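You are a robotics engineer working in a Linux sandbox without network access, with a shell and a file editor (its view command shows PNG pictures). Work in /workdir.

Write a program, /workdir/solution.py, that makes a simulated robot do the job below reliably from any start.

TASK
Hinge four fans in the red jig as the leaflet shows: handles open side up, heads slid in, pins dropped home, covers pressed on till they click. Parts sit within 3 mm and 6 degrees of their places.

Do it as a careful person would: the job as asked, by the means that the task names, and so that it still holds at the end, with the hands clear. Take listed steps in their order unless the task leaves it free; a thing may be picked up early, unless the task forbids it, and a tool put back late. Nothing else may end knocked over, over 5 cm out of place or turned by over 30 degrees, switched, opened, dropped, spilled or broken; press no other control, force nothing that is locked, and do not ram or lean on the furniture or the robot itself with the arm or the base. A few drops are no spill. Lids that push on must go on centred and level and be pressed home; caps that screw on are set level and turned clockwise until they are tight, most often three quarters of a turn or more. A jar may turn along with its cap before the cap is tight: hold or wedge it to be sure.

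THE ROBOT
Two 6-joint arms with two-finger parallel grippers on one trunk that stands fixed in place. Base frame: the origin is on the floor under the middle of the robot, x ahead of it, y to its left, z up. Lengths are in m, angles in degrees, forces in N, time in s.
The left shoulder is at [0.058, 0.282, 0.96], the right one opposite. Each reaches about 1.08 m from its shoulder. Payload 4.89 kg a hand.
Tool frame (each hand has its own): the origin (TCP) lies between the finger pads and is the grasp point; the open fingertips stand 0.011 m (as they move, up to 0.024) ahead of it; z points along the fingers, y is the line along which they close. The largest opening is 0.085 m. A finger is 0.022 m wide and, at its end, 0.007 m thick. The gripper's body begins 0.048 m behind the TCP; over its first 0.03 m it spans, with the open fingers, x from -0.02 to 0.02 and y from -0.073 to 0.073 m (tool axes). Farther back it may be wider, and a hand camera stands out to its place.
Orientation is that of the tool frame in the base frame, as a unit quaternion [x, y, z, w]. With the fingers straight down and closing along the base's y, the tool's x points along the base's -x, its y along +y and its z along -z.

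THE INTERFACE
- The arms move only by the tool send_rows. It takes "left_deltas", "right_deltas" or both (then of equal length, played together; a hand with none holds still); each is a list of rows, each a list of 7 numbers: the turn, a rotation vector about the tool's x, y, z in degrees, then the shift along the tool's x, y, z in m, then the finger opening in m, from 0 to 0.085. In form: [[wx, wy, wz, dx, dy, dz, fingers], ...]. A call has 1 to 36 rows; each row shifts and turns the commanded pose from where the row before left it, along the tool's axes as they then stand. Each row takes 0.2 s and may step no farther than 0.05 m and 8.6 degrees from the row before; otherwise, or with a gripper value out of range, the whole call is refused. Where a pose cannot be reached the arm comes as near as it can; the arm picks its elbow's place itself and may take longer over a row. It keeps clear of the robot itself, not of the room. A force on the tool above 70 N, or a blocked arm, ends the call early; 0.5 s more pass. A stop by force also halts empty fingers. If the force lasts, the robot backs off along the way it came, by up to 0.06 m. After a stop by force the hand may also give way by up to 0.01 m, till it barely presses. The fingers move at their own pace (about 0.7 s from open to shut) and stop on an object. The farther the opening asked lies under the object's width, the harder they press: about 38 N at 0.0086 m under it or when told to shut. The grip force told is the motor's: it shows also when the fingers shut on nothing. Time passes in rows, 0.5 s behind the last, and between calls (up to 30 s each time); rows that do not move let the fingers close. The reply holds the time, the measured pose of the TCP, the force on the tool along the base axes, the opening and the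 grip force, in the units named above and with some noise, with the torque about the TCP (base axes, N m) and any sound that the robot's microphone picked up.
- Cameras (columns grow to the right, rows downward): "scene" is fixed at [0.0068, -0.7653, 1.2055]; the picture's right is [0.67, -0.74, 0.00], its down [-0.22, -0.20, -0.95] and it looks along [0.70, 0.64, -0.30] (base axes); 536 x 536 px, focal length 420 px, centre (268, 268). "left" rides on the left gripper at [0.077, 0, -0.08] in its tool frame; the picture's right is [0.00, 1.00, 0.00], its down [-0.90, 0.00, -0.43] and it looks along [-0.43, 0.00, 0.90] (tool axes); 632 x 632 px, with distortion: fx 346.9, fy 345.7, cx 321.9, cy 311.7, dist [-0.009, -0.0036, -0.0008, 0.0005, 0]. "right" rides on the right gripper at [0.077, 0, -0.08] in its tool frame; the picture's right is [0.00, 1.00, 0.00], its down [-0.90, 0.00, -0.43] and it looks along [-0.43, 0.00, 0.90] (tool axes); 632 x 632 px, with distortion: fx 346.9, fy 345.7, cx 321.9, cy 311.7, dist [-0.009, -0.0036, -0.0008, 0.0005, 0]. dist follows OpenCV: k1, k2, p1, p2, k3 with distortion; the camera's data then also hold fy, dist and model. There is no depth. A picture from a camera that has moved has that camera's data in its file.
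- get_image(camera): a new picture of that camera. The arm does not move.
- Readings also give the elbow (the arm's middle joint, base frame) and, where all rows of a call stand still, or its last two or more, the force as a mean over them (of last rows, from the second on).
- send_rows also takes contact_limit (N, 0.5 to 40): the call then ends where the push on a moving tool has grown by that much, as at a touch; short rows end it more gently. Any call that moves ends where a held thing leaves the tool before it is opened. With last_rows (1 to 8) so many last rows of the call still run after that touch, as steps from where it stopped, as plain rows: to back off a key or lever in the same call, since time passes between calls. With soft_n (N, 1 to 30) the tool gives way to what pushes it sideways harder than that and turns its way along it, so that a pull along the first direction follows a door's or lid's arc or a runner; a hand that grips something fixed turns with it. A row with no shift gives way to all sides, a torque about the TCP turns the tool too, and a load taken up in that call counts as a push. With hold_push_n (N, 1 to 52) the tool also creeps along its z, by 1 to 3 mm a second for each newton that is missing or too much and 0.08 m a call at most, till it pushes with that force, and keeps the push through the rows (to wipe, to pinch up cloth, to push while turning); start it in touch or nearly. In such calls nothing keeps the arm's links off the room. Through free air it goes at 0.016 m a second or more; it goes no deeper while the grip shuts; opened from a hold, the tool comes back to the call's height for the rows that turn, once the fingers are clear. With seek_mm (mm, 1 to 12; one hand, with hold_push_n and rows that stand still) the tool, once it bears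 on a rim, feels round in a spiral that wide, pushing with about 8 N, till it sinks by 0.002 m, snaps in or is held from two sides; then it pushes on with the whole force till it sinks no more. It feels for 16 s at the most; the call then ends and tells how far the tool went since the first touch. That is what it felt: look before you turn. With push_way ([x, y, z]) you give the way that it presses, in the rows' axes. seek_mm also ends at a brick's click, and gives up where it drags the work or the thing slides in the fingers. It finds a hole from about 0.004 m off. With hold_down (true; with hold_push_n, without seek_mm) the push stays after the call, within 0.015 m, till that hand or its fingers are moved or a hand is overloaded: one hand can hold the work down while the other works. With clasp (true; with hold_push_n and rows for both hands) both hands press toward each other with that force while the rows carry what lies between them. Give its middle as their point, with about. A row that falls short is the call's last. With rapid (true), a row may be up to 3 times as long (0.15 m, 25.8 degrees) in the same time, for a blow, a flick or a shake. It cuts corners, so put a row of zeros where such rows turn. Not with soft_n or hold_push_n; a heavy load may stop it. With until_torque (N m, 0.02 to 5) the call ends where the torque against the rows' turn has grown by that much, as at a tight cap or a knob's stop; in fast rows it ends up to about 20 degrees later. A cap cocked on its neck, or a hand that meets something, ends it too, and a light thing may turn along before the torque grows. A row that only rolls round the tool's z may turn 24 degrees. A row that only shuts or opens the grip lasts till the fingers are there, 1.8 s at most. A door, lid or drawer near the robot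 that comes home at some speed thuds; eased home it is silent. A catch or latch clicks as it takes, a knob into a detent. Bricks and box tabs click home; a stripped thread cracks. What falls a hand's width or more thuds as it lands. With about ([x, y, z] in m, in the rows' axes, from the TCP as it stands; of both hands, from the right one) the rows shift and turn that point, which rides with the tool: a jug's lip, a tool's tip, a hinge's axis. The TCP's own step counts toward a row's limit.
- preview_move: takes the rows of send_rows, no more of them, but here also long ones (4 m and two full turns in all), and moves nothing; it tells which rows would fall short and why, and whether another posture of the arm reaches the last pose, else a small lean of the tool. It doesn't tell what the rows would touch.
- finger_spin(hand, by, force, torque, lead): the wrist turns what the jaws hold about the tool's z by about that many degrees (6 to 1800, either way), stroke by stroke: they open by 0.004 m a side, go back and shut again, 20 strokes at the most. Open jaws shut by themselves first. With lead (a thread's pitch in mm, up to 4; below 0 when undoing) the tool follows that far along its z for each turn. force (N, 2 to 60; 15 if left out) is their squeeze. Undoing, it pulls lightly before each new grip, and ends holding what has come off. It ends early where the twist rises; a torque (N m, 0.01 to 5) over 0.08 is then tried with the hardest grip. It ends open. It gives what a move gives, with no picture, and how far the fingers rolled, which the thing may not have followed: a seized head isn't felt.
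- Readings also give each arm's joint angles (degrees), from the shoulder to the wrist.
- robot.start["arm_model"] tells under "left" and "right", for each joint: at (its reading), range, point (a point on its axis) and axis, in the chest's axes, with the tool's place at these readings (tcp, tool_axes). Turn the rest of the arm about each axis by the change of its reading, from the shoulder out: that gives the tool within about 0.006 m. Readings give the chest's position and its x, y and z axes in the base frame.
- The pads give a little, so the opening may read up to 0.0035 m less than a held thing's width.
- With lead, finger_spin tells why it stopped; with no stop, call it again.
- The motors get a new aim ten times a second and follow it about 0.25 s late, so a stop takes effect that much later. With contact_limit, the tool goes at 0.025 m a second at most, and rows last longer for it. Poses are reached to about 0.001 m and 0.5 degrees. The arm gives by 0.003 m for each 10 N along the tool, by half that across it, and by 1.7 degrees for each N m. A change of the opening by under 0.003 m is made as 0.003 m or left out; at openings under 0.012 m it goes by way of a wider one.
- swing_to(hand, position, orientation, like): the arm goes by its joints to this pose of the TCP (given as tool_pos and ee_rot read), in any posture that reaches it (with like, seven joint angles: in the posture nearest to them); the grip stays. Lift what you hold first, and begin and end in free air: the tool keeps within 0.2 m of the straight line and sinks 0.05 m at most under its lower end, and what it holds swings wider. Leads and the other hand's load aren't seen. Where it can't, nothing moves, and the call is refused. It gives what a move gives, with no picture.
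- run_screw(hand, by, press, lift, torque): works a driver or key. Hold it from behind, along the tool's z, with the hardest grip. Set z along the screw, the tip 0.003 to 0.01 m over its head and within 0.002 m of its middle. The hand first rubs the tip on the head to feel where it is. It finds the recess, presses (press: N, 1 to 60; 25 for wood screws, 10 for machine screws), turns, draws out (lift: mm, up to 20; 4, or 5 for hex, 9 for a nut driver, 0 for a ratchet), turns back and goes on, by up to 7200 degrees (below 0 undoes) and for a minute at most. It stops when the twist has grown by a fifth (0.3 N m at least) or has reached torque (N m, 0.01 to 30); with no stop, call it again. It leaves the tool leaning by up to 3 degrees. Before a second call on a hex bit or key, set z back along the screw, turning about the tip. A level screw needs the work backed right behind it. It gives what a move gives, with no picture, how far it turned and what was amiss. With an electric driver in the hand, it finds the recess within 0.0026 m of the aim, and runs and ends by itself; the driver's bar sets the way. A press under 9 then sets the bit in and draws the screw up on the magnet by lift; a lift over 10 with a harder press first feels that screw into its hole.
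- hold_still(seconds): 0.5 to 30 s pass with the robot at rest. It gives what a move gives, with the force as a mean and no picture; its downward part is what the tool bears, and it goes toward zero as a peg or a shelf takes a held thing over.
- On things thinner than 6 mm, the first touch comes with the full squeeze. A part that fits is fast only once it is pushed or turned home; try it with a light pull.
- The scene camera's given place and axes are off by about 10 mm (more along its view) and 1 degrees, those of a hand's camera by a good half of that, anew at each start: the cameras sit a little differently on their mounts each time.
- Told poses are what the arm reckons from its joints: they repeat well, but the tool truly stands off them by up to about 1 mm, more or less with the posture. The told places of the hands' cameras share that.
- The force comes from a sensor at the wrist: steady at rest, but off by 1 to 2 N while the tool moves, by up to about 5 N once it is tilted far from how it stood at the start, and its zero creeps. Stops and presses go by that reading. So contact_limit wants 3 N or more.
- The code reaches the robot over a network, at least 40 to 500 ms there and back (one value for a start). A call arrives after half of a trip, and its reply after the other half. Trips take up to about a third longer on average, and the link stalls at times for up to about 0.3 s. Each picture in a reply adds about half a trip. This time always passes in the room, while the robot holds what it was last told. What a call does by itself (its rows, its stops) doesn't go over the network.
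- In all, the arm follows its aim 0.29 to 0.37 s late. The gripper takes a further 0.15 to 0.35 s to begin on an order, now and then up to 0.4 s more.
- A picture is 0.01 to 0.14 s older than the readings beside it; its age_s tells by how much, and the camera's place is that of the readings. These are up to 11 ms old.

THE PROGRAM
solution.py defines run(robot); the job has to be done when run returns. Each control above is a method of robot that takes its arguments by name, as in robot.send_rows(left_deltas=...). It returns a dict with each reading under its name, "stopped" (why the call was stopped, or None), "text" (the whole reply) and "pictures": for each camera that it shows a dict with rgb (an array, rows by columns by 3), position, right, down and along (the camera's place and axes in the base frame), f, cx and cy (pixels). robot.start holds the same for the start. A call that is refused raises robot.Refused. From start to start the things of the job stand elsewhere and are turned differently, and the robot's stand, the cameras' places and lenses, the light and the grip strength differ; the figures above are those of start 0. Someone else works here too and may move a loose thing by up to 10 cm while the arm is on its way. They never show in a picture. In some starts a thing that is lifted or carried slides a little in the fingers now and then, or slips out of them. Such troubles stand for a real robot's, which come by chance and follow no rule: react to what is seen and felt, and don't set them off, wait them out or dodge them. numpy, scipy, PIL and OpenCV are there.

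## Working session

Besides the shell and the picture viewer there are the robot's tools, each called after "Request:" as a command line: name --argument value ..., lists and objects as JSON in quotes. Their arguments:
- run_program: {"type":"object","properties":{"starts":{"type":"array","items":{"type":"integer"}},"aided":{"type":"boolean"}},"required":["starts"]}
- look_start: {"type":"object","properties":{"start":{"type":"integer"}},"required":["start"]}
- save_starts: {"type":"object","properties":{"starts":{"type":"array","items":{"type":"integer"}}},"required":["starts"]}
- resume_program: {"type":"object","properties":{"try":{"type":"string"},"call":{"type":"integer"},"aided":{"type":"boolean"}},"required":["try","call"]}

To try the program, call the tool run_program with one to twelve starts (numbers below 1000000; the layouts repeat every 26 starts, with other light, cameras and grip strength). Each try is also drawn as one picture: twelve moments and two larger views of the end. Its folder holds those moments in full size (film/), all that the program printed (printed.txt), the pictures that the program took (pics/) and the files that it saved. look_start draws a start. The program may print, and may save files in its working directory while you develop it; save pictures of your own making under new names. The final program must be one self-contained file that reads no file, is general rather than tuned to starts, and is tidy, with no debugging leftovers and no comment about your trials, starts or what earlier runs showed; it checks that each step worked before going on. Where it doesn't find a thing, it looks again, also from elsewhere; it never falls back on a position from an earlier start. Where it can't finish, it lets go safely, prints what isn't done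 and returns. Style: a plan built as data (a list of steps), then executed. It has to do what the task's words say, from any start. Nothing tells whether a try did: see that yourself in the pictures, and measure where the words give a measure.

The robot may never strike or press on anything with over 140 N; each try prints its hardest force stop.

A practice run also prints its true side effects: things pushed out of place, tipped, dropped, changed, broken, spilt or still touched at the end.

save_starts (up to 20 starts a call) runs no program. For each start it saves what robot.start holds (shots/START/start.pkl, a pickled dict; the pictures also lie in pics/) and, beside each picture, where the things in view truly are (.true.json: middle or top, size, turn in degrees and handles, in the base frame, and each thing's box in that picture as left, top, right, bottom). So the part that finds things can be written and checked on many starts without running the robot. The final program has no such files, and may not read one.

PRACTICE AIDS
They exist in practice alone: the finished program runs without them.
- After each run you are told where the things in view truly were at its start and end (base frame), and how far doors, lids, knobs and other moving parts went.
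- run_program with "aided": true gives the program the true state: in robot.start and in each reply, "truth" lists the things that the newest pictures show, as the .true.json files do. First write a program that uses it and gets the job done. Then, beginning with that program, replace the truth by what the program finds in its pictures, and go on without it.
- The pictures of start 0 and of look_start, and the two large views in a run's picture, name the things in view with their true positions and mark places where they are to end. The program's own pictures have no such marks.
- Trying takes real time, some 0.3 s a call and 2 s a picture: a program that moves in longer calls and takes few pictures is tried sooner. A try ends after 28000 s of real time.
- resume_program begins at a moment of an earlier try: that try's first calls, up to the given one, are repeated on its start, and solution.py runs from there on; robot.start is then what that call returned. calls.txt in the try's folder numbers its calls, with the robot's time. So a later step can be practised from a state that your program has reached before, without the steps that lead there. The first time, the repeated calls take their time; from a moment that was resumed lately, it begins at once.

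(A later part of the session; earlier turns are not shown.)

```bash
cd /workdir; ls; ls src dev; wc -l src/*; cat dev/lg.sh dev/sm.sh dev/mk.sh build.sh
```

```text
__pycache__
build.sh
dev
pics
runs
shots
solution.py
src
src_019
src_021
src_025
src_v1
start0
dev:
a.txt
ba.py
ba2.py
base.py
cams.py
crop.py
dbg.py
ed.py
edge.py
fitjig.py
fitparts.py
fs.py
jigs.pkl
kin.py
layouts.py
lg.sh
lib.py
lib_v1.py
m_left0.png
m_left1.png
m_right0.png
m_right1.png
m_scene0.png
m_scene1.png
mk.sh
mos.py
mosaic.py
o.png
o1.png
o2.png
o3.png
o_c.png
o_cover.png
o_h.png
o_handle.png
o_head.png
o_pin.png
off.py
ortho.py
p1.txt
p2.txt
plan_all.py
refind.py
refit.py
searches.py
show.py
sm.sh
src_v1
t.py
tab.py
why.py

src:
a_geometry.py
b_shapes.py
c_vision.py
d_arm.py
dev_common.py
dev_drop.py
dev_gather.py
e_parts.py
f_find.py
g_moves.py
h_job.py
i_run.py
   181 src/a_geometry.py
   213 src/b_shapes.py
   213 src/c_vision.py
   212 src/d_arm.py
   100 src/dev_common.py
    31 src/dev_drop.py
    14 src/dev_gather.py
   317 src/e_parts.py
   191 src/f_find.py
   205 src/g_moves.py
   444 src/h_job.py
    36 src/i_run.py
  2157 total
#!/bin/bash
# lg.sh run from to: the log between two calls
awk -F'[][ ]' -v a=$2 -v b=$3 '$2>=a && $2<=b' /workdir/runs/$1/out.txt | sed 's/  */ /g; s/^\[\([0-9]*\) [0-9]*\]/\1/; s/stopped in row [0-9]* ([a-z]* hand): //; s/np.float64//g' | grep -v "not ready\|lies in the lane" | cut -c1-${W:-150} | head -${N:-40}
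#!/bin/bash
# sm.sh run-prefix: the eventful lines of each run
for r in /workdir/runs/$1*; do echo "== ${r##*/} $(tail -1 $r/out.txt)"; grep -E "TROUBLE|LOSE|FOUND|  no |END|HAND_|PUT_|DRAG|EMUL|Error|force on the tool rose|blocked" $r/out.txt | grep -vE "not ready|left the tool|was let go|lies in the lane|come up with|^.*TROUBLE the .* (between|drawn|not where|go home)" | sed 's/  */ /g; s/np.float64//g; s/array//g; s/^\[\([0-9]*\) [0-9]*\]/\1/; s/EMULATED //' | uniq | cut -c1-${W:-130} | head -${N:-40}; done
#!/bin/bash
# mk.sh salt handle head pin cover: a development build with that many emulated drops
cd /workdir; ./build.sh common drop; echo "_SALT = $1; _DROPS = dict(handle=$2, head=$3, pin=$4, cover=$5)" >> solution.py
#!/bin/bash
# build.sh [dev files...]: the program's parts, then any development hooks
cd /workdir; cat src/[a-z]_*.py > solution.py; cp solution.py dev/lib.py
for f in "$@"; do cat src/dev_$f.py >> solution.py; done
python3 -m py_compile solution.py && wc -l solution.py
```

```bash
cd /workdir; cat src/g_moves.py
```

```text
# ---------------------------------------------------------------------------- choosing a carry

BACK_OFF, LIFT = 45.0, 30.0     # the straight way onto a part, and up with it
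SEAT, SPOT, MEETING = range(3)  # where a carry ends: in the seat, on a free spot of the bench, at the other hand
DETOUR_COSTS = 0.0, 6.0, 15.0
MEETING_POINT = -20, 220, 165

Take = namedtuple('Take', 'cost arm part start hold')
End = namedtuple('End', 'cost sort pose')


def tightness(spare, room):
    """A cost that grows as reach and room run short, endless where they run out."""
    spare, room = np.maximum(spare, 0), np.maximum(room, 0)
    cost = 1.5 * np.exp(-spare / 15) + 10 * np.exp(-spare / 2) + 3 * np.exp(-room / 2.5) + 10 * np.exp(-room / 0.6)
    return np.where((spare > 0) & (room > 0), cost, np.inf)


def strain(arm, tools, balls, obstacles, most_lean=78):
    """For each tool pose the cost of coming to it along the fingers and of leaving it upwards."""
    spare, room = np.zeros((2, len(tools)))
    stages = tools, tools @ shift(z=-BACK_OFF), shift(z=LIFT) @ tools
    able = leaning(tools) < most_lean
    spare[able] = np.min([arm.posture(poses[able]).spare for poses in stages], 0)
    able = spare > 0
    for poses in stages[:2]:
        found = arm.clearance(poses[able], balls, obstacles)
        room[able] = found if poses is tools else np.minimum(room[able], found)
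        able = room > 0
    return tightness(spare, room) + (leaning(tools) / 35) ** 2 + (1 + tools[:, 0, 0]) / 8


def strains(arm, tools, gaps, obstacles):
    """The same for a table of tool poses with an opening for each column."""
    costs = np.zeros(tools.shape[:2])
    for gap in set(gaps):
        same = gaps == gap
        costs[:, same] = strain(arm, tools[:, same].reshape(-1, 4, 4), hand_balls(gap), obstacles).reshape(len(tools), -1)
    return costs


def tools_at(poses, holds):
    """A table of tool poses, a row for each pose of the part and a column for each hold; and the widths."""
    return np.reshape(poses, (-1, 1, 4, 4)) @ np.array([hold.pose for hold in holds]), np.array([hold.width for hold in holds])


def drop_height(kind, seat, hold):
    """How far above its seat a part has to be let go for the fingertips to stay off the handle."""
    lowest = apply(seat @ hold.pose, hold.tips)[:, 2].min()
    return max(POCKET_FLOOR + HANDLE_TOP + 1 - lowest, 0) if kind.most_drop else 0.0


@cache
def clashes(hold, kind):
    """While one hand has the part by this hold: the cost of each of the kind's holds for the other."""
    boxes = [box.moved(hold.pose) for play in (0, PLAY) for box in hand_boxes(hold.width + play)]
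    facing = np.array([other.pose[:3, 2] @ hold.pose[:3, 2] < 0.25 for other in kind.holds])
    balls, room = np.array([other.sweep for other in kind.holds])[facing], np.zeros(len(facing))
    room[facing] = room_round(balls[..., :3], balls[..., 3], boxes)
    return tightness(np.inf, room - 1)


def ways_to_take(arms, part, fixed, neighbours):
    """For each arm and each way to come at the part, the cost of every hold. None may pinch a neighbour too."""
    ways, obstacles = [], fixed + neighbours + part.boxes()
    shut = np.array([hold.balls() for hold in part.holds])
    for start in part.starts():
        tools, widths = tools_at(start.pose, part.holds)
        points = apply(start.pose, shut[..., :3].reshape(-1, 3)).reshape(len(shut), -1, 3)
        extra = np.where(room_round(points, shut[..., 3], neighbours) > 0.3, start.dislike, np.inf)
        ways += [(arm, start, strains(arm, tools, widths + start.play, obstacles)[0] + extra) for arm in arms]
        if len(ways) == len(arms) and min(costs.min() for _, _, costs in ways) < 1.5:
            break
    return ways


def best_drag(arms, part, obstacles):
    """How to draw a part into freer room with the shut fingertips on top of it: arm, tool pose and way, or None."""
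    points = apply(part.pose, part.hull)
    walls = [box for box in obstacles if box.corners[:, 2].max() > points[:, 2].min() + 1.5]
    ways = np.vstack([arc(NONE, length, 72)[0] for length in (15, 30, 50, 80)])
    room = np.array([room_round(points + share * ways[:, None], 0.0, walls) for share in np.linspace(0, 1, 12)])
    free = (room.min(0) > min(room[0, 0], 1) - 1) & (points[:, 0].min() + ways[:, 0] > BENCH_EDGE + 40)
    costs = np.where(free & part.slides(ways), np.linalg.norm(ways, axis=1) / 20 - room[-1], np.inf)
    tops = points[points[:, 2] > points[:, 2].max() - 2]
    tops = tops[np.linspace(0, len(tops) - 1, 5).astype(int)]
    tips = grid((0, 8, -8), (0, 4.5, -4.5), [-fingertip(0)])
    turns = [turn(Z, yaw) @ lean @ DOWN for yaw in range(0, 360, 30) for lean in grid(roll=(0, 15, -15), pitch=(0, 20, -20))]
    tools = np.array([shift(*top + 1.5 * Z) @ turned @ tip for top in tops for turned in turns for tip in tips])
    balls, choices = hand_balls(0), []
    tools = tools[room_round(apply(tools, balls[:, :3]), balls[:, 3], part.boxes()) > 0]
    for arm in arms:
        starts = strain(arm, tools, balls, obstacles)
        for way in np.argsort(costs)[:60:4]:
            best = np.argsort(starts)[:150]
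            along = [strain(arm, shift(*share * ways[way]) @ tools[best], balls, obstacles) for share in (0, 0.5, 1)]
            totals = np.max(along, 0) + costs[way]
            choices.append((totals.min(), arm, tools[best[totals.argmin()]], ways[way]))
    cost, *drag = min(choices, key=lambda choice: choice[0])
    return drag if cost < np.inf else None


class Ways:
    """The ways of a kind of part to one seat: straight there, or taken anew from the bench or the other hand."""

    def __init__(self, arms, kind, seat, obstacles):
        self.arms, self.kind, self.seat, self.obstacles = arms, kind, seat, obstacles
        self.ends, self.tables, self.rest = [], [], {}
        self.allow_more()

    def other(self, arm):
        return self.arms[arm is self.arms[0]]

    def poses(self, sort):
        """The poses of the part at which a carry of this sort may end."""
        kind = self.kind
        if sort == SEAT:
            return self.seat @ grid(yaw=kind.spins)
        if sort == MEETING:
            turns = Rotation.random(1200, random_state=0).as_rotvec(degrees=True)
            return shift(*MEETING_POINT) @ frames(np.c_[0 * turns, turns]) @ shift(*-np.array(kind.middle))
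        poses = shift(20, 260) @ grid(span(135, 27), span(216, 27), yaw=range(0, 360, 30)) @ kind.rests[0]
        points = apply(poses, kind.hull)
        room = room_round(points, 0.0, [box for box in self.obstacles if box.corners[:, 2].max() > 1])
        poses = poses[(room > 16) & (points[..., 0].min(1) > BENCH_EDGE + 50)]
        return np.random.default_rng(0).permutation(poses)[:250]

    def table(self, sort, arm, holds, fall=0.0):
        """The cost of being there: a row for each end of this sort, a column for each hold."""
        kind, (tools, widths) = self.kind, tools_at(self.ends[sort], holds)
        if sort == SPOT:
            far = np.linalg.norm((self.ends[sort] - self.seat)[:, :2, 3], axis=1, keepdims=True)
            return strains(arm, shift(z=fall) @ tools, widths + PLAY, self.obstacles) + far / 400
        if sort == SEAT:
            drops = np.array([drop_height(kind, self.seat, hold) for hold in holds])
            lifts = np.array([shift(z=drop + 3 * (drop > 0)) for drop in drops])
            costs = [strains(arm, move @ tools, widths + PLAY, self.obstacles) for move in (lifts, kind.entry)]
            return np.max(costs, 0) + np.abs(kind.spins)[:, None] / 50 + np.maximum(drops - kind.most_drop, 0) ** 2 / 2 + np.where(drops > 1.3 * kind.most_drop, np.inf, 0)
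        # At a meeting each arm keeps to its own side.
        costs, facing = np.full(tools.shape[:2], np.inf), -arm.side * tools[..., 1, 2] > 0.45
        body = hand_balls(OPEN)[hand_balls(OPEN)[:, 3] > 20]
        middle = Box((-900, 0, 0), (900, -arm.side * 900, 900), shift(y=MEETING_POINT[1] - arm.side * 50))
        costs[facing] = strain(arm, tools[facing], body, self.obstacles + [UNSEEN, middle], 100) / 3
        return costs

    def onward(self, sort, arm, holds):
        """The cost of all that follows, for the same rows and columns."""
        if sort == SEAT:
            return 0.0
        if sort == SPOT:
            anew = np.hstack([self.tables[sort][each] + self.rest[each] for each in self.arms])
            return anew.min(1, keepdims=True) + DETOUR_COSTS[sort]
        anew = self.tables[sort][self.other(arm)] + self.rest[self.other(arm)]
        return np.stack([(anew + clashes(hold, self.kind)).min(1) for hold in holds], 1) + DETOUR_COSTS[sort]

    def allow_more(self):
        """Reckon with one more sort of end, and find anew what each hold costs from its grip to the seat."""
        sort, holds = len(self.ends), self.kind.holds
        self.ends.append(self.poses(sort))
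        self.tables.append({arm: self.table(sort, arm, holds) for arm in self.arms})
        for _ in range(sort + 1):
            totals = {arm: np.vstack([tables[arm] + self.onward(k, arm, holds) for k, tables in enumerate(self.tables)])
                      for arm in self.arms}
            self.rest = {arm: totals[arm].min(0) + [hold.dislike for hold in holds] for arm in self.arms}

    def cheapest(self, choices):
        """The best of the choices, with more sorts of end allowed as long as they may pay. None if all are endless."""
        best = min(choices(), key=lambda choice: choice.cost)
        if len(self.ends) <= MEETING and best.cost > DETOUR_COSTS[len(self.ends)] * 1.3 + 4:
            self.allow_more()
            return self.cheapest(choices)
        return best if best.cost < np.inf else None

    def best_take(self, parts, fixed, neighbours):
        """Which of the parts to take next, and how. The nearest goes first, so that none is carried over another."""
        nearest = min(apart(part.pose, self.seat)[0] for part in parts)
        ways = [(part, arm, start, costs + (apart(part.pose, self.seat)[0] - nearest) / 80) for part in parts
                for arm, start, costs in ways_to_take(self.arms, part, fixed, neighbours(part)) if costs.min() < np.inf]

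        def choices():
            for part, arm, start, costs in ways:
                totals = costs + self.rest[arm]
                yield Take(totals.min(), arm, part, start, part.holds[totals.argmin()])

        return self.cheapest(choices) if ways else None

    def best_end(self, arm):
        """Where to bring the part as the arm now holds it."""
        def choices():
            for sort, poses in enumerate(self.ends):
                totals = (self.table(sort, arm, [arm.hold], fall=4) + self.onward(sort, arm, [arm.hold]))[:, 0]
                yield End(totals.min(), sort, poses[totals.argmin()])

        return self.cheapest(choices)

    def best_handover(self, giver):
        """How the other hand best takes the part that the giver holds out."""
        arm, part = self.other(giver), giver.load
        nearest = np.abs(self.ends[MEETING] - part.pose)[:, :3, :3].sum((1, 2)).argmin()
        totals = self.tables[MEETING][arm][nearest] + self.rest[arm] + clashes(giver.hold, self.kind)
        if totals.min() < np.inf:
            return Take(totals.min(), arm, part, Start(part.pose, PLAY, 0.0), part.holds[totals.argmin()])
        return None
```

```bash
cd /workdir; cat src/h_job.py src/i_run.py
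```

```text
# ---------------------------------------------------------------------------- the job

JIG_VIEWS = (300, 0, 0), (270, 0, 30), (260, 45, 10), (250, -40, -12), (260, -45, 30), (250, -90, 5), (250, -130, 10)
SURVEY_VIEWS = (0.15, -0.25, 0, 5), (-0.15, 0.25, 0, -10), (0.5, 0, -30, 15), (-0.5, 0, 30, -15), (0, 0.9, 0, 0), (0, -0.9, 0, 0)
SEARCH_VIEWS = (0, -20), (0, 15), (70, 8), (-70, 8), (140, 0), (-140, 0), (35, -5), (-35, -5)


class Job:
    """What is known of the bench, and the steps that the arms can take there."""

    def __init__(self, robot):
        self.arms = self.right, self.left = Arm(robot, 'right'), Arm(robot, 'left')
        self.fixed, self.parts, self.done = [], [], set()
        self.random = np.random.default_rng(0)

    def part_boxes(self, margin=0.0, but=None):
        return [box for part in self.parts if part is not but and not part.lost for box in part.boxes(margin)]

    def things(self, but=None):
        """What lies on the bench."""
        return self.fixed + self.part_boxes(but=but or self.right.load or self.left.load)

    def obstacles(self, arm):
        """What an arm has to keep clear of."""
        others = [box for other in self.arms if other is not arm for box in other.boxes()]
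        return self.fixed + self.part_boxes(but=arm.load) + others

    def loose(self, kind):
        return [part for part in self.parts if isinstance(part, kind) and part.lane is None and not part.lost]

    def mounted(self, kind, lane):
        return next((part for part in self.parts if isinstance(part, kind) and part.lane == lane), None)

    def seat(self, kind, lane):
        """Where the part of this kind belongs in the lane."""
        if not all(self.mounted(earlier, lane) for earlier in KINDS[:KINDS.index(kind)]):
            raise Trouble('the lane is not ready for it')
        return shift(0, lane, POCKET_FLOOR) if kind is Handle else self.mounted(Handle, lane).pose @ kind.seat

    def lose(self, part, reason):
        """Note that a part is not where it was thought to be. Gives the trouble to raise."""
        self.done -= {step for step in self.done if step[1:] == (type(part), part.lane)}
        part.lane, part.lost, part.searches = None, True, 0
        return Trouble(f'the {part.name} {reason}')

    def make_way(self, arm):
        for other in self.arms:
            if other is not arm and other.load is None and not sits(other.pose, other.home, 20, 20):
                other.travel(other.home, self.obstacles(other))

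    def go(self, arm, goal, detours=()):
        """Take one arm to the goal, with the other out of its way."""
        self.make_way(arm)
        arm.travel(goal, self.obstacles(arm), detours)
        if arm.load is not None:
            self.check_grip(arm)

    # ------------------------------------------------------------------------ looking round

    def look_from(self, arm, pose):
        """A list of the picture from this pose; empty if there is no room for the hand there."""
        self.make_way(arm)
        arm.gap, obstacles = OPEN, self.obstacles(arm)
        if arm.clearance(pose[None], arm.bulk(), obstacles + [UNSEEN])[0] < ROOM or not arm.route(pose, obstacles):
            return []
        self.go(arm, pose)
        return [arm.look()]

    def park(self):
        for arm in self.arms:
            arm.travel(arm.home, self.things())

    def find_jig(self):
        views = []
        for x, y in ((620, -170), (640, -400), (640, 60), (500, -170)):
            views += self.look_from(self.right, shift(x, y, 360) @ pointing())
            jig = spot_jig(views)
            if jig is not None:
                for arm in self.arms:
                    arm.reckon_from(jig)
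                self.fixed = SURROUNDINGS + JIG.solids + BOLTS
                return
        raise Trouble('the jig is not to be seen')

    def measure_jig(self, name):
        arm, views = getattr(self, name), []
        arm.look()
        for nearer in (0, 30):
            for distance, yaw, tilt in JIG_VIEWS:
                target = np.array([20, arm.side * 50, 10])
                views += self.look_from(arm, arm.viewpoint(target, distance - nearer, arm.side * yaw, tilt))
            if calibrate(arm, views):
                return
        raise Trouble(f'the {name} camera does not show the jig well')

    def arm_over(self, y):
        return self.left if y > LANES[0] + 60 else self.right

    def survey(self, kind):
        """Find the parts of a kind where they are laid out, from more places and farther afield while some lack."""
        x, y, half_x, half_y = kind.supply
        arm, views, found = self.arm_over(y), [], []
        for count, (dx, dy, yaw, tilt) in enumerate(SURVEY_VIEWS):
            target = np.array([x + dx * half_x, y + dy * half_y, kind.height])
            views += self.look_from(arm, arm.viewpoint(target, kind.distance, yaw, tilt))
            if len(views) >= 2:
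                wider = 100 * (count > 2)
                found = find_parts(kind, views, (x, y, half_x + wider, half_y + wider))[:len(LANES)]
                if len(found) == len(LANES):
                    break
        self.fixed = self.fixed + kind.stands(found)
        missing = [kind(shift(x, y, kind.height)) for _ in LANES[len(found):]]
        self.parts += found + missing
        for part in missing:
            self.lose(part, 'is not with the others')

    def see(self, part, *views, slack=None, screens=()):
        """Bring the part's pose up to date. A doubtful picture alone changes nothing about a mounted part."""
        found = part.refitted(views, self.part_boxes(0.5, part) + JIG.screens + list(screens), slack)
        if part.lane is not None and len(views) == 1 and found.score < part.good:
            return
        if found.score > 0.8 * part.good:
            part.pose = found.pose
        elif found.count >= 20 * len(views):
            raise self.lose(part, 'is not where it was')

    def see_seated(self, part, lane, *views):
        self.see(part, *views, slack=part.seated_slack)
        if not part.sits_in(self.seat(type(part), lane)):
            raise self.lose(part, 'does not lie in its seat')

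    def look_round(self, target, distance, follow_up=True):
        """Look at a place from several sides: note which parts are gone from there, and find those that are lost.

        One that is found off to the side counts only once it has been found again from close by.
        """
        arm, views = self.arm_over(target[1]), []
        for yaw, tilt in SEARCH_VIEWS:
            if len(views) < 5:
                views += self.look_from(arm, arm.viewpoint(target, distance, yaw, tilt))
        if len(views) < 3:
            return
        nearest_first = sorted(self.parts, key=lambda part: np.linalg.norm(part.centre - target))
        for part in nearest_first:
            if not part.lost and np.linalg.norm(part.centre - target) < 0.55 * distance:
                with suppress(Trouble):
                    if part.lane is None:
                        self.see(part, *views)
                    elif not self.mounted(Pin, part.lane):
                        self.see_seated(part, part.lane, *views)
        lost = [part for part in nearest_first if part.lost]
        for kind in KINDS * 2:
            for part in [part for part in lost if part.lost and isinstance(part, kind)]:
                known = [other for other in self.parts if not other.lost]
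                pose = find_stray(part, views, target, known, self.fixed, self.random)
                if pose is None:
                    break
                part.pose, part.lost, part.astray = part.plainest(pose), False, True
        for part in lost * follow_up:
            if not part.lost and np.linalg.norm((part.centre - target)[:2]) > 0.2 * part.distance:
                part.lost = True
                self.look_round(np.r_[part.centre[:2], target[2]], part.distance, False)

    def search(self, part):
        """Look for a lost part round the place where it was last known, then farther and farther off."""
        step, last = 100 * part.cell, part.centre[:2]
        places = product(np.arange(BENCH_EDGE + step / 2, 230, step), span(500, step))
        part.searches += 1
        for x, y in [last] + sorted(places, key=lambda place: np.linalg.norm(place - last)):
            if part.lost:
                self.look_round(np.array([max(x, BENCH_EDGE + 50), y, 15]), part.distance)

    def find_lost(self, kind):
        """Search for every part that is lost, and once more for one of this kind if no other is left."""
        for part in self.parts * 2:
            if part.lost and part.searches < 1 + (isinstance(part, kind) and not self.loose(kind)):
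                self.search(part)

    # ------------------------------------------------------------------------ handling

    def back_off(self, arm, opening, distance=BACK_OFF):
        """Open the fingers and draw them back."""
        arm.load = None
        arm.set_fingers(opening)
        arm.slide(arm.drawn_in(arm.aim @ shift(z=-distance)), rest=2)

    def let_go(self, arm, distance=BACK_OFF):
        if arm.load.most_drop:
            arm.set_fingers(arm.hold.width + 2)
        self.back_off(arm, arm.hold.width + PLAY, distance)

    def grip(self, take, giver=None):
        """Come to the part, see it once more, and shut the fingers on it."""
        arm, part, hold, planned = take.arm, take.part, take.hold, take.part.pose
        arm.gap = opening = hold.width + take.start.play
        self.go(arm, take.start.pose @ hold.pose @ shift(z=-BACK_OFF - 20 * bool(giver)))
        if giver is None:
            self.see(part, arm.look())
        else:
            self.see(part, arm.look(), slack=(2, 2, 2, 1, 1, 1), screens=giver.boxes())
        if not sits(part.pose, planned, 5, 8):
            raise Trouble(f'the {part.name} has moved')
        tool = part.pose @ inverse(planned) @ take.start.pose @ hold.pose
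        untouched = arm.slide(tool @ shift(z=-28)) and arm.slide(tool, step=5, rest=1, contact_limit=8)
        if sits(arm.aim, tool, 3.5, 3):
            # For a thin part, the fingertips feel their way down to what it lies on.
            deeper = shift(z=-4.5) @ tool
            if untouched and hold.shallow and arm.clearance(deeper[None], hand_balls(opening), self.things(part))[0] < -1:
                arm.slide(deeper, step=1, rest=1, contact_limit=3)
            arm.set_fingers(hold.width - 9)
            if arm.has_grip() and arm.width < opening - min(take.start.play - 1.5, 6):
                arm.load, arm.hold, arm.taken_at = part, Hold(hold.pose @ inverse(tool) @ arm.aim, hold.width), tool
                return
        self.back_off(arm, opening)
        raise self.lose(part, 'did not come between the fingers')

    def check_grip(self, arm):
        arm.load.pose = arm.pose @ inverse(arm.hold.pose)
        if not arm.has_grip():
            raise Trouble(f'the {arm.load.name} has slipped out of the fingers')

    def take(self, take, seat):
        """Grip the part, lift it and see how it sits in the fingers."""
        arm, part = take.arm, take.part
        self.grip(take)
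        lean = twist(inverse(part.pose) @ take.start.pose)[3]
        if sits(part.pose, seat, 22, 20):
            arm.slide(shift(part.entry[0, 3]) @ arm.aim, step=4, contact_limit=8)
        if not arm.slide(shift(z=LIFT) @ arm.aim, step=10, rest=2):
            raise Trouble(f'the {part.name} did not come up with the hand')
        self.measure_load(arm, arm.look(), lean)

    def measure_load(self, arm, view, lean=0.0):
        """Find how the part now sits between the pads. It may have slid down; taken with a lean, it may be askew."""
        self.check_grip(arm)
        part, closing = arm.load, view.tool[:3, 1]
        ahead = unit(np.cross(closing, Z))
        pads = view.tool @ shift(z=fingertip(arm.width) - 8)
        pads[:3, :3] = np.column_stack([ahead, closing, np.cross(ahead, closing)])
        aside, pitch = part.creep
        slack = [aside, 0.5, 4, 1.5, pitch, 1]
        moves = grid(span(aside, aside), z=np.arange(-part.holds[0].width - 8, 4, 1.5), pitch=span(3 * pitch, 0.6 * pitch))
        if abs(lean) > 3:
            slack[1], slack[3] = 2, 5
            moves = grid(span(3, 3), span(4, 1), span(6, 2), span(abs(lean), abs(lean) / 10), span(4, 4))
        pivot = inverse(part.pose) @ pads
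        guesses = part.pose, hunt(part.shape, part.pose, [view], pivot @ moves @ inverse(pivot))
        fits = [fit(part.shape, guess, [view], slack, (5, 3, 2, 1.5, 1.5), pivot=inverse(guess) @ pads) for guess in guesses]
        found = fits[int(fits[1].score * fits[1].count > 1.12 * fits[0].score * fits[0].count)]
        if found.score > 0.5:
            arm.hold, part.pose = Hold(inverse(found.pose) @ view.tool, arm.hold.width), found.pose
        elif not part.shiny:
            raise Trouble(f'the {part.name} is not to be seen in the fingers')

    def carry(self, arm, pose, detours=()):
        """Bring the load to the pose and see how it is then held. Gives the picture."""
        self.go(arm, pose @ arm.hold.pose, [np.array(detour) @ arm.hold.pose for detour in detours])
        view = arm.look()
        self.measure_load(arm, view)
        return view

    def ease(self, arm, pose, force=6.0):
        """Move the load gently to the pose, or until it touches. Gives the way that is left."""
        way = unit((pose - arm.load.pose)[:3, 3])
        arm.slide(pose @ arm.hold.pose, step=4, rest=1, contact_limit=force)
        self.check_grip(arm)
        return (pose - arm.load.pose)[:3, 3] @ way

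    def set_down(self, arm, pose):
        self.carry(arm, shift(z=14) @ pose)
        self.ease(arm, shift(z=-1.5) @ pose)
        arm.load.pose = pose
        self.let_go(arm)

    def hand_over(self, giver, pose, ways):
        self.carry(giver, pose)
        take = ways.best_handover(giver)
        if take is None:
            raise Trouble(f'the other hand cannot get at the {giver.load.name}')
        self.grip(take, giver)
        self.let_go(giver, BACK_OFF + 25)
        self.measure_load(take.arm, take.arm.look())
        return take.arm

    def bear_down(self, arm, tool, force, start, way=NONE):
        """Come down from start above the tool pose with the fingers shut, press and move along the way.

        Gives the height above the pose that was reached.
        """
        arm.gap, arm.heard = 0.0, ''
        self.go(arm, shift(z=start) @ tool)
        arm.slide(shift(z=-5) @ tool, step=3, contact_limit=4)
        arm.slide(shift(*way) @ arm.aim, step=4, rest=9, hold_push_n=force, push_way=list(map(float, -tool[2, :3])))
        height = arm.pose[2, 3] - tool[2, 3]
        arm.slide(arm.drawn_in(shift(*way + BACK_OFF * Z) @ tool), rest=2)
        return height

    def press(self, point, force, start, way=NONE):
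        """Press down on a point and move along the way. Gives the arm and the height reached."""
        tools = np.array([shift(*point) @ pointing(yaw, tilt) @ shift(-8 * (tilt > 0), 0, -fingertip(0))
                          for yaw in (0, 40, -40) for tilt in (0, 8, 16, 24)])
        costs = np.array([strain(arm, shift(z=start) @ tools, hand_balls(0), self.things())
                          + 2 * sits(arm.pose, arm.home, 20, 20) for arm in self.arms])
        row, column = np.unravel_index(costs.argmin(), costs.shape)
        return self.arms[row], self.bear_down(self.arms[row], tools[column], force, start, way)

    def drag(self, part):
        """Draw a part that cannot be gripped towards freer room, if there is a way. It then has to be found again."""
        part.drags += 1
        drag = best_drag(self.arms, part, self.things(part))
        if drag:
            arm, tool, way = drag
            self.bear_down(arm, tool, 5, 20, way)
            part.pose = shift(*way) @ part.pose
            raise self.lose(part, 'had to be drawn into the open')

    def put_down(self, arm):
        """Lower the load as it is held, where it was taken or on the nearest free place, and let it go."""
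        if np.linalg.norm((arm.pose - arm.taken_at)[:2, 3]) > 10:
            balls, here = arm.bulk(), arm.aim.copy()
            here[:2, 3] = 0
            lowest = (apply(here, balls[:, :3])[:, 2] - balls[:, 3]).min()
            tools = grid(np.arange(-100, 160, 20), span(480, 20), [14 - lowest]) @ here
            costs = strain(arm, tools, balls + (0, 0, 0, 8), self.things(), 120)
            costs += np.linalg.norm((tools - arm.aim)[:, :2, 3], axis=1) / 100
            if costs.min() < np.inf and arm.route(tools[costs.argmin()], self.obstacles(arm)):
                arm.play(arm.route(tools[costs.argmin()], self.obstacles(arm)), rest=2)
        if arm.has_grip():
            arm.slide(shift(z=-LIFT - 10) @ arm.aim, step=4, rest=1, contact_limit=5)

    def recover(self):
        """After a step that failed: free the hands. What they held has to be found again."""
        for arm in self.arms:
            if arm.load is not None:
                arm.set_fingers(arm.gap)
                if arm.has_grip():
                    self.put_down(arm)
                arm.load.pose = arm.pose @ inverse(arm.hold.pose)
                self.lose(arm.load, 'was let go')
                self.let_go(arm)

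    # ------------------------------------------------------------------------ mounting a part

    def insert(self, arm, seat):
        """Move the load along its legs into the seat. If it jams, take it out again and give False."""
        part, passed = arm.load, [arm.aim]
        drop = drop_height(part, seat, arm.hold)
        for leg in part.legs:
            offset = shift(z=max(drop - leg.offset[2, 3], 0) if drop else 0) @ leg.offset
            if self.ease(arm, offset @ seat, leg.force) > leg.short:
                for pose in passed[::-1]:
                    arm.slide(pose, step=6, rest=1)
                self.check_grip(arm)
                return False
            passed.append(arm.aim)
        return True

    def seat_load(self, arm, end, lane):
        """Hold the part before its seat, measure both in one picture, put it in and let it go."""
        part, handle = arm.load, self.mounted(Handle, lane)
        spin = inverse(self.seat(type(part), lane)) @ end
        for nudge in part.nudges:
            view = self.carry(arm, part.entry @ end, part.detours(part.entry @ end))
            if handle is None:
                seen = fit(JIG, ORIGIN, [view], (1, 1, 0.5, 0.1, 0.1, 0.2), (3, 2, 1.5), self.part_boxes(1.0)).pose
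            else:
                seen = ORIGIN
                self.see(handle, view)
            seat = seen @ self.seat(type(part), lane)
            if self.insert(arm, shift(*nudge) @ seat @ spin):
                self.let_go(arm)
                part.pose = seat
                return
        raise Trouble(f'the {part.name} does not go in')

    def choose(self, kind, seat):
        """Which part to take for the seat, one that is astray first, and its ways there."""
        loose = self.loose(kind)
        for stray in [part for part in loose if part.astray] + [None] * any(not part.astray for part in loose):
            ways = Ways(self.arms, kind, seat, self.things(stray))
            take = ways.best_take([stray] if stray else [part for part in loose if not part.astray], self.fixed,
                                  lambda part: self.part_boxes(but=part))
            if take:
                return ways, take
            if stray and stray.drags < 4:
                self.drag(stray)
        raise Trouble(f'no loose {kind.name} is within reach')

    def bring(self, kind, lane):
        """Get a loose part into its seat, taking it anew on the way if need be. Gives the part and the arm."""
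        seat = self.seat(kind, lane)
        for _ in range(5):
            ways, take = self.choose(kind, seat)
            self.take(take, seat)
            arm, end = take.arm, ways.best_end(take.arm)
            for _ in range(2):
                if end and end.sort == MEETING:
                    arm = self.hand_over(arm, end.pose, ways)
                    end = ways.best_end(arm)
            if not end or end.sort == MEETING:
                raise Trouble(f'the {kind.name} cannot be brought to the lane as it is held')
            if end.sort == SEAT:
                self.seat_load(arm, end.pose, lane)
                return take.part, arm
            self.set_down(arm, end.pose)
        raise Trouble(f'no {kind.name} gets to the lane')

    def mount(self, kind, lane):
        """Bring a part of the kind into its seat in the lane, unless one has fallen there, and see that it lies well."""
        self.find_lost(kind)
        seat = self.seat(kind, lane)
        part = next((part for part in self.loose(kind) if part.sits_in(seat)), None)
        if part is None:
            part, arm = self.bring(kind, lane)
            if kind is not Pin:
                view = arm.look()
                if kind is not Handle:
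                    self.see(self.mounted(Handle, lane), view)
                self.see_seated(part, lane, view)
        part.lane, part.astray = lane, False

    def press_home(self, kind, lane):
        """Press a pin until it is flush, or a cover until it clicks."""
        part, seat = self.mounted(kind, lane), self.seat(kind, lane)
        if part is None:
            raise Trouble(f'no {kind.name} lies in the lane')
        short = (inverse(part.pose) @ seat)[0, 3]
        for force in kind.forces:
            if kind is Cover and short > 1.6:
                self.press(part.pose[:3, 3], 5, kind.press_from, (short + 3) * X)
            short = 2.0
            arm, height = self.press(seat[:3, 3], force, kind.press_from)
            if kind is Pin:
                view = arm.look()
                self.see(self.mounted(Handle, lane), view)
                home = height < 1.5 and Pin.shows_flush(view, self.seat(kind, lane))
            else:
                home = 'snap' in arm.heard or 'click' in arm.heard
            if home:
                part.pose = seat
                return
        raise self.lose(part, 'does not go home')


# ---------------------------------------------------------------------------- the plan

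LOOKING = [
    (Job.find_jig,),
    (Job.measure_jig, 'right'), (Job.survey, Pin), (Job.survey, Head),
    (Job.measure_jig, 'left'), (Job.survey, Cover), (Job.survey, Handle),
]
MOUNTING = [
    *[(Job.mount, Handle, lane) for lane in LANES[::-1]],
    *[(Job.mount, Head, lane) for lane in LANES],
    *[(action, Pin, lane) for lane in LANES for action in (Job.mount, Job.press_home)],
    *[(action, Cover, lane) for lane in LANES[::-1] for action in (Job.mount, Job.press_home)],
]
PLAN = LOOKING + MOUNTING + [(Job.park,)]
TRIES = 10


def run(robot):
    """Take the first step that is not done and has a try to spare, until none is left. Mount nothing unseen."""
    job, tries, reasons = Job(robot), Counter(), {}
    while steps := [step for step in PLAN if step not in job.done and tries[step] < TRIES
                    and (step not in MOUNTING or job.done >= set(LOOKING))]:
        step = action, *arguments = steps[0]
        tries[step] += 1
        try:
            action(job, *arguments)
            job.done.add(step)
        except (Trouble, robot.Refused) as trouble:
            reasons[step] = trouble
            with suppress(Trouble, robot.Refused):
                job.recover()
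    for step in PLAN:
        if step not in job.done:
            print('Not done:', *[getattr(word, '__name__', word) for word in step], '-', reasons.get(step, 'not reached'))
```

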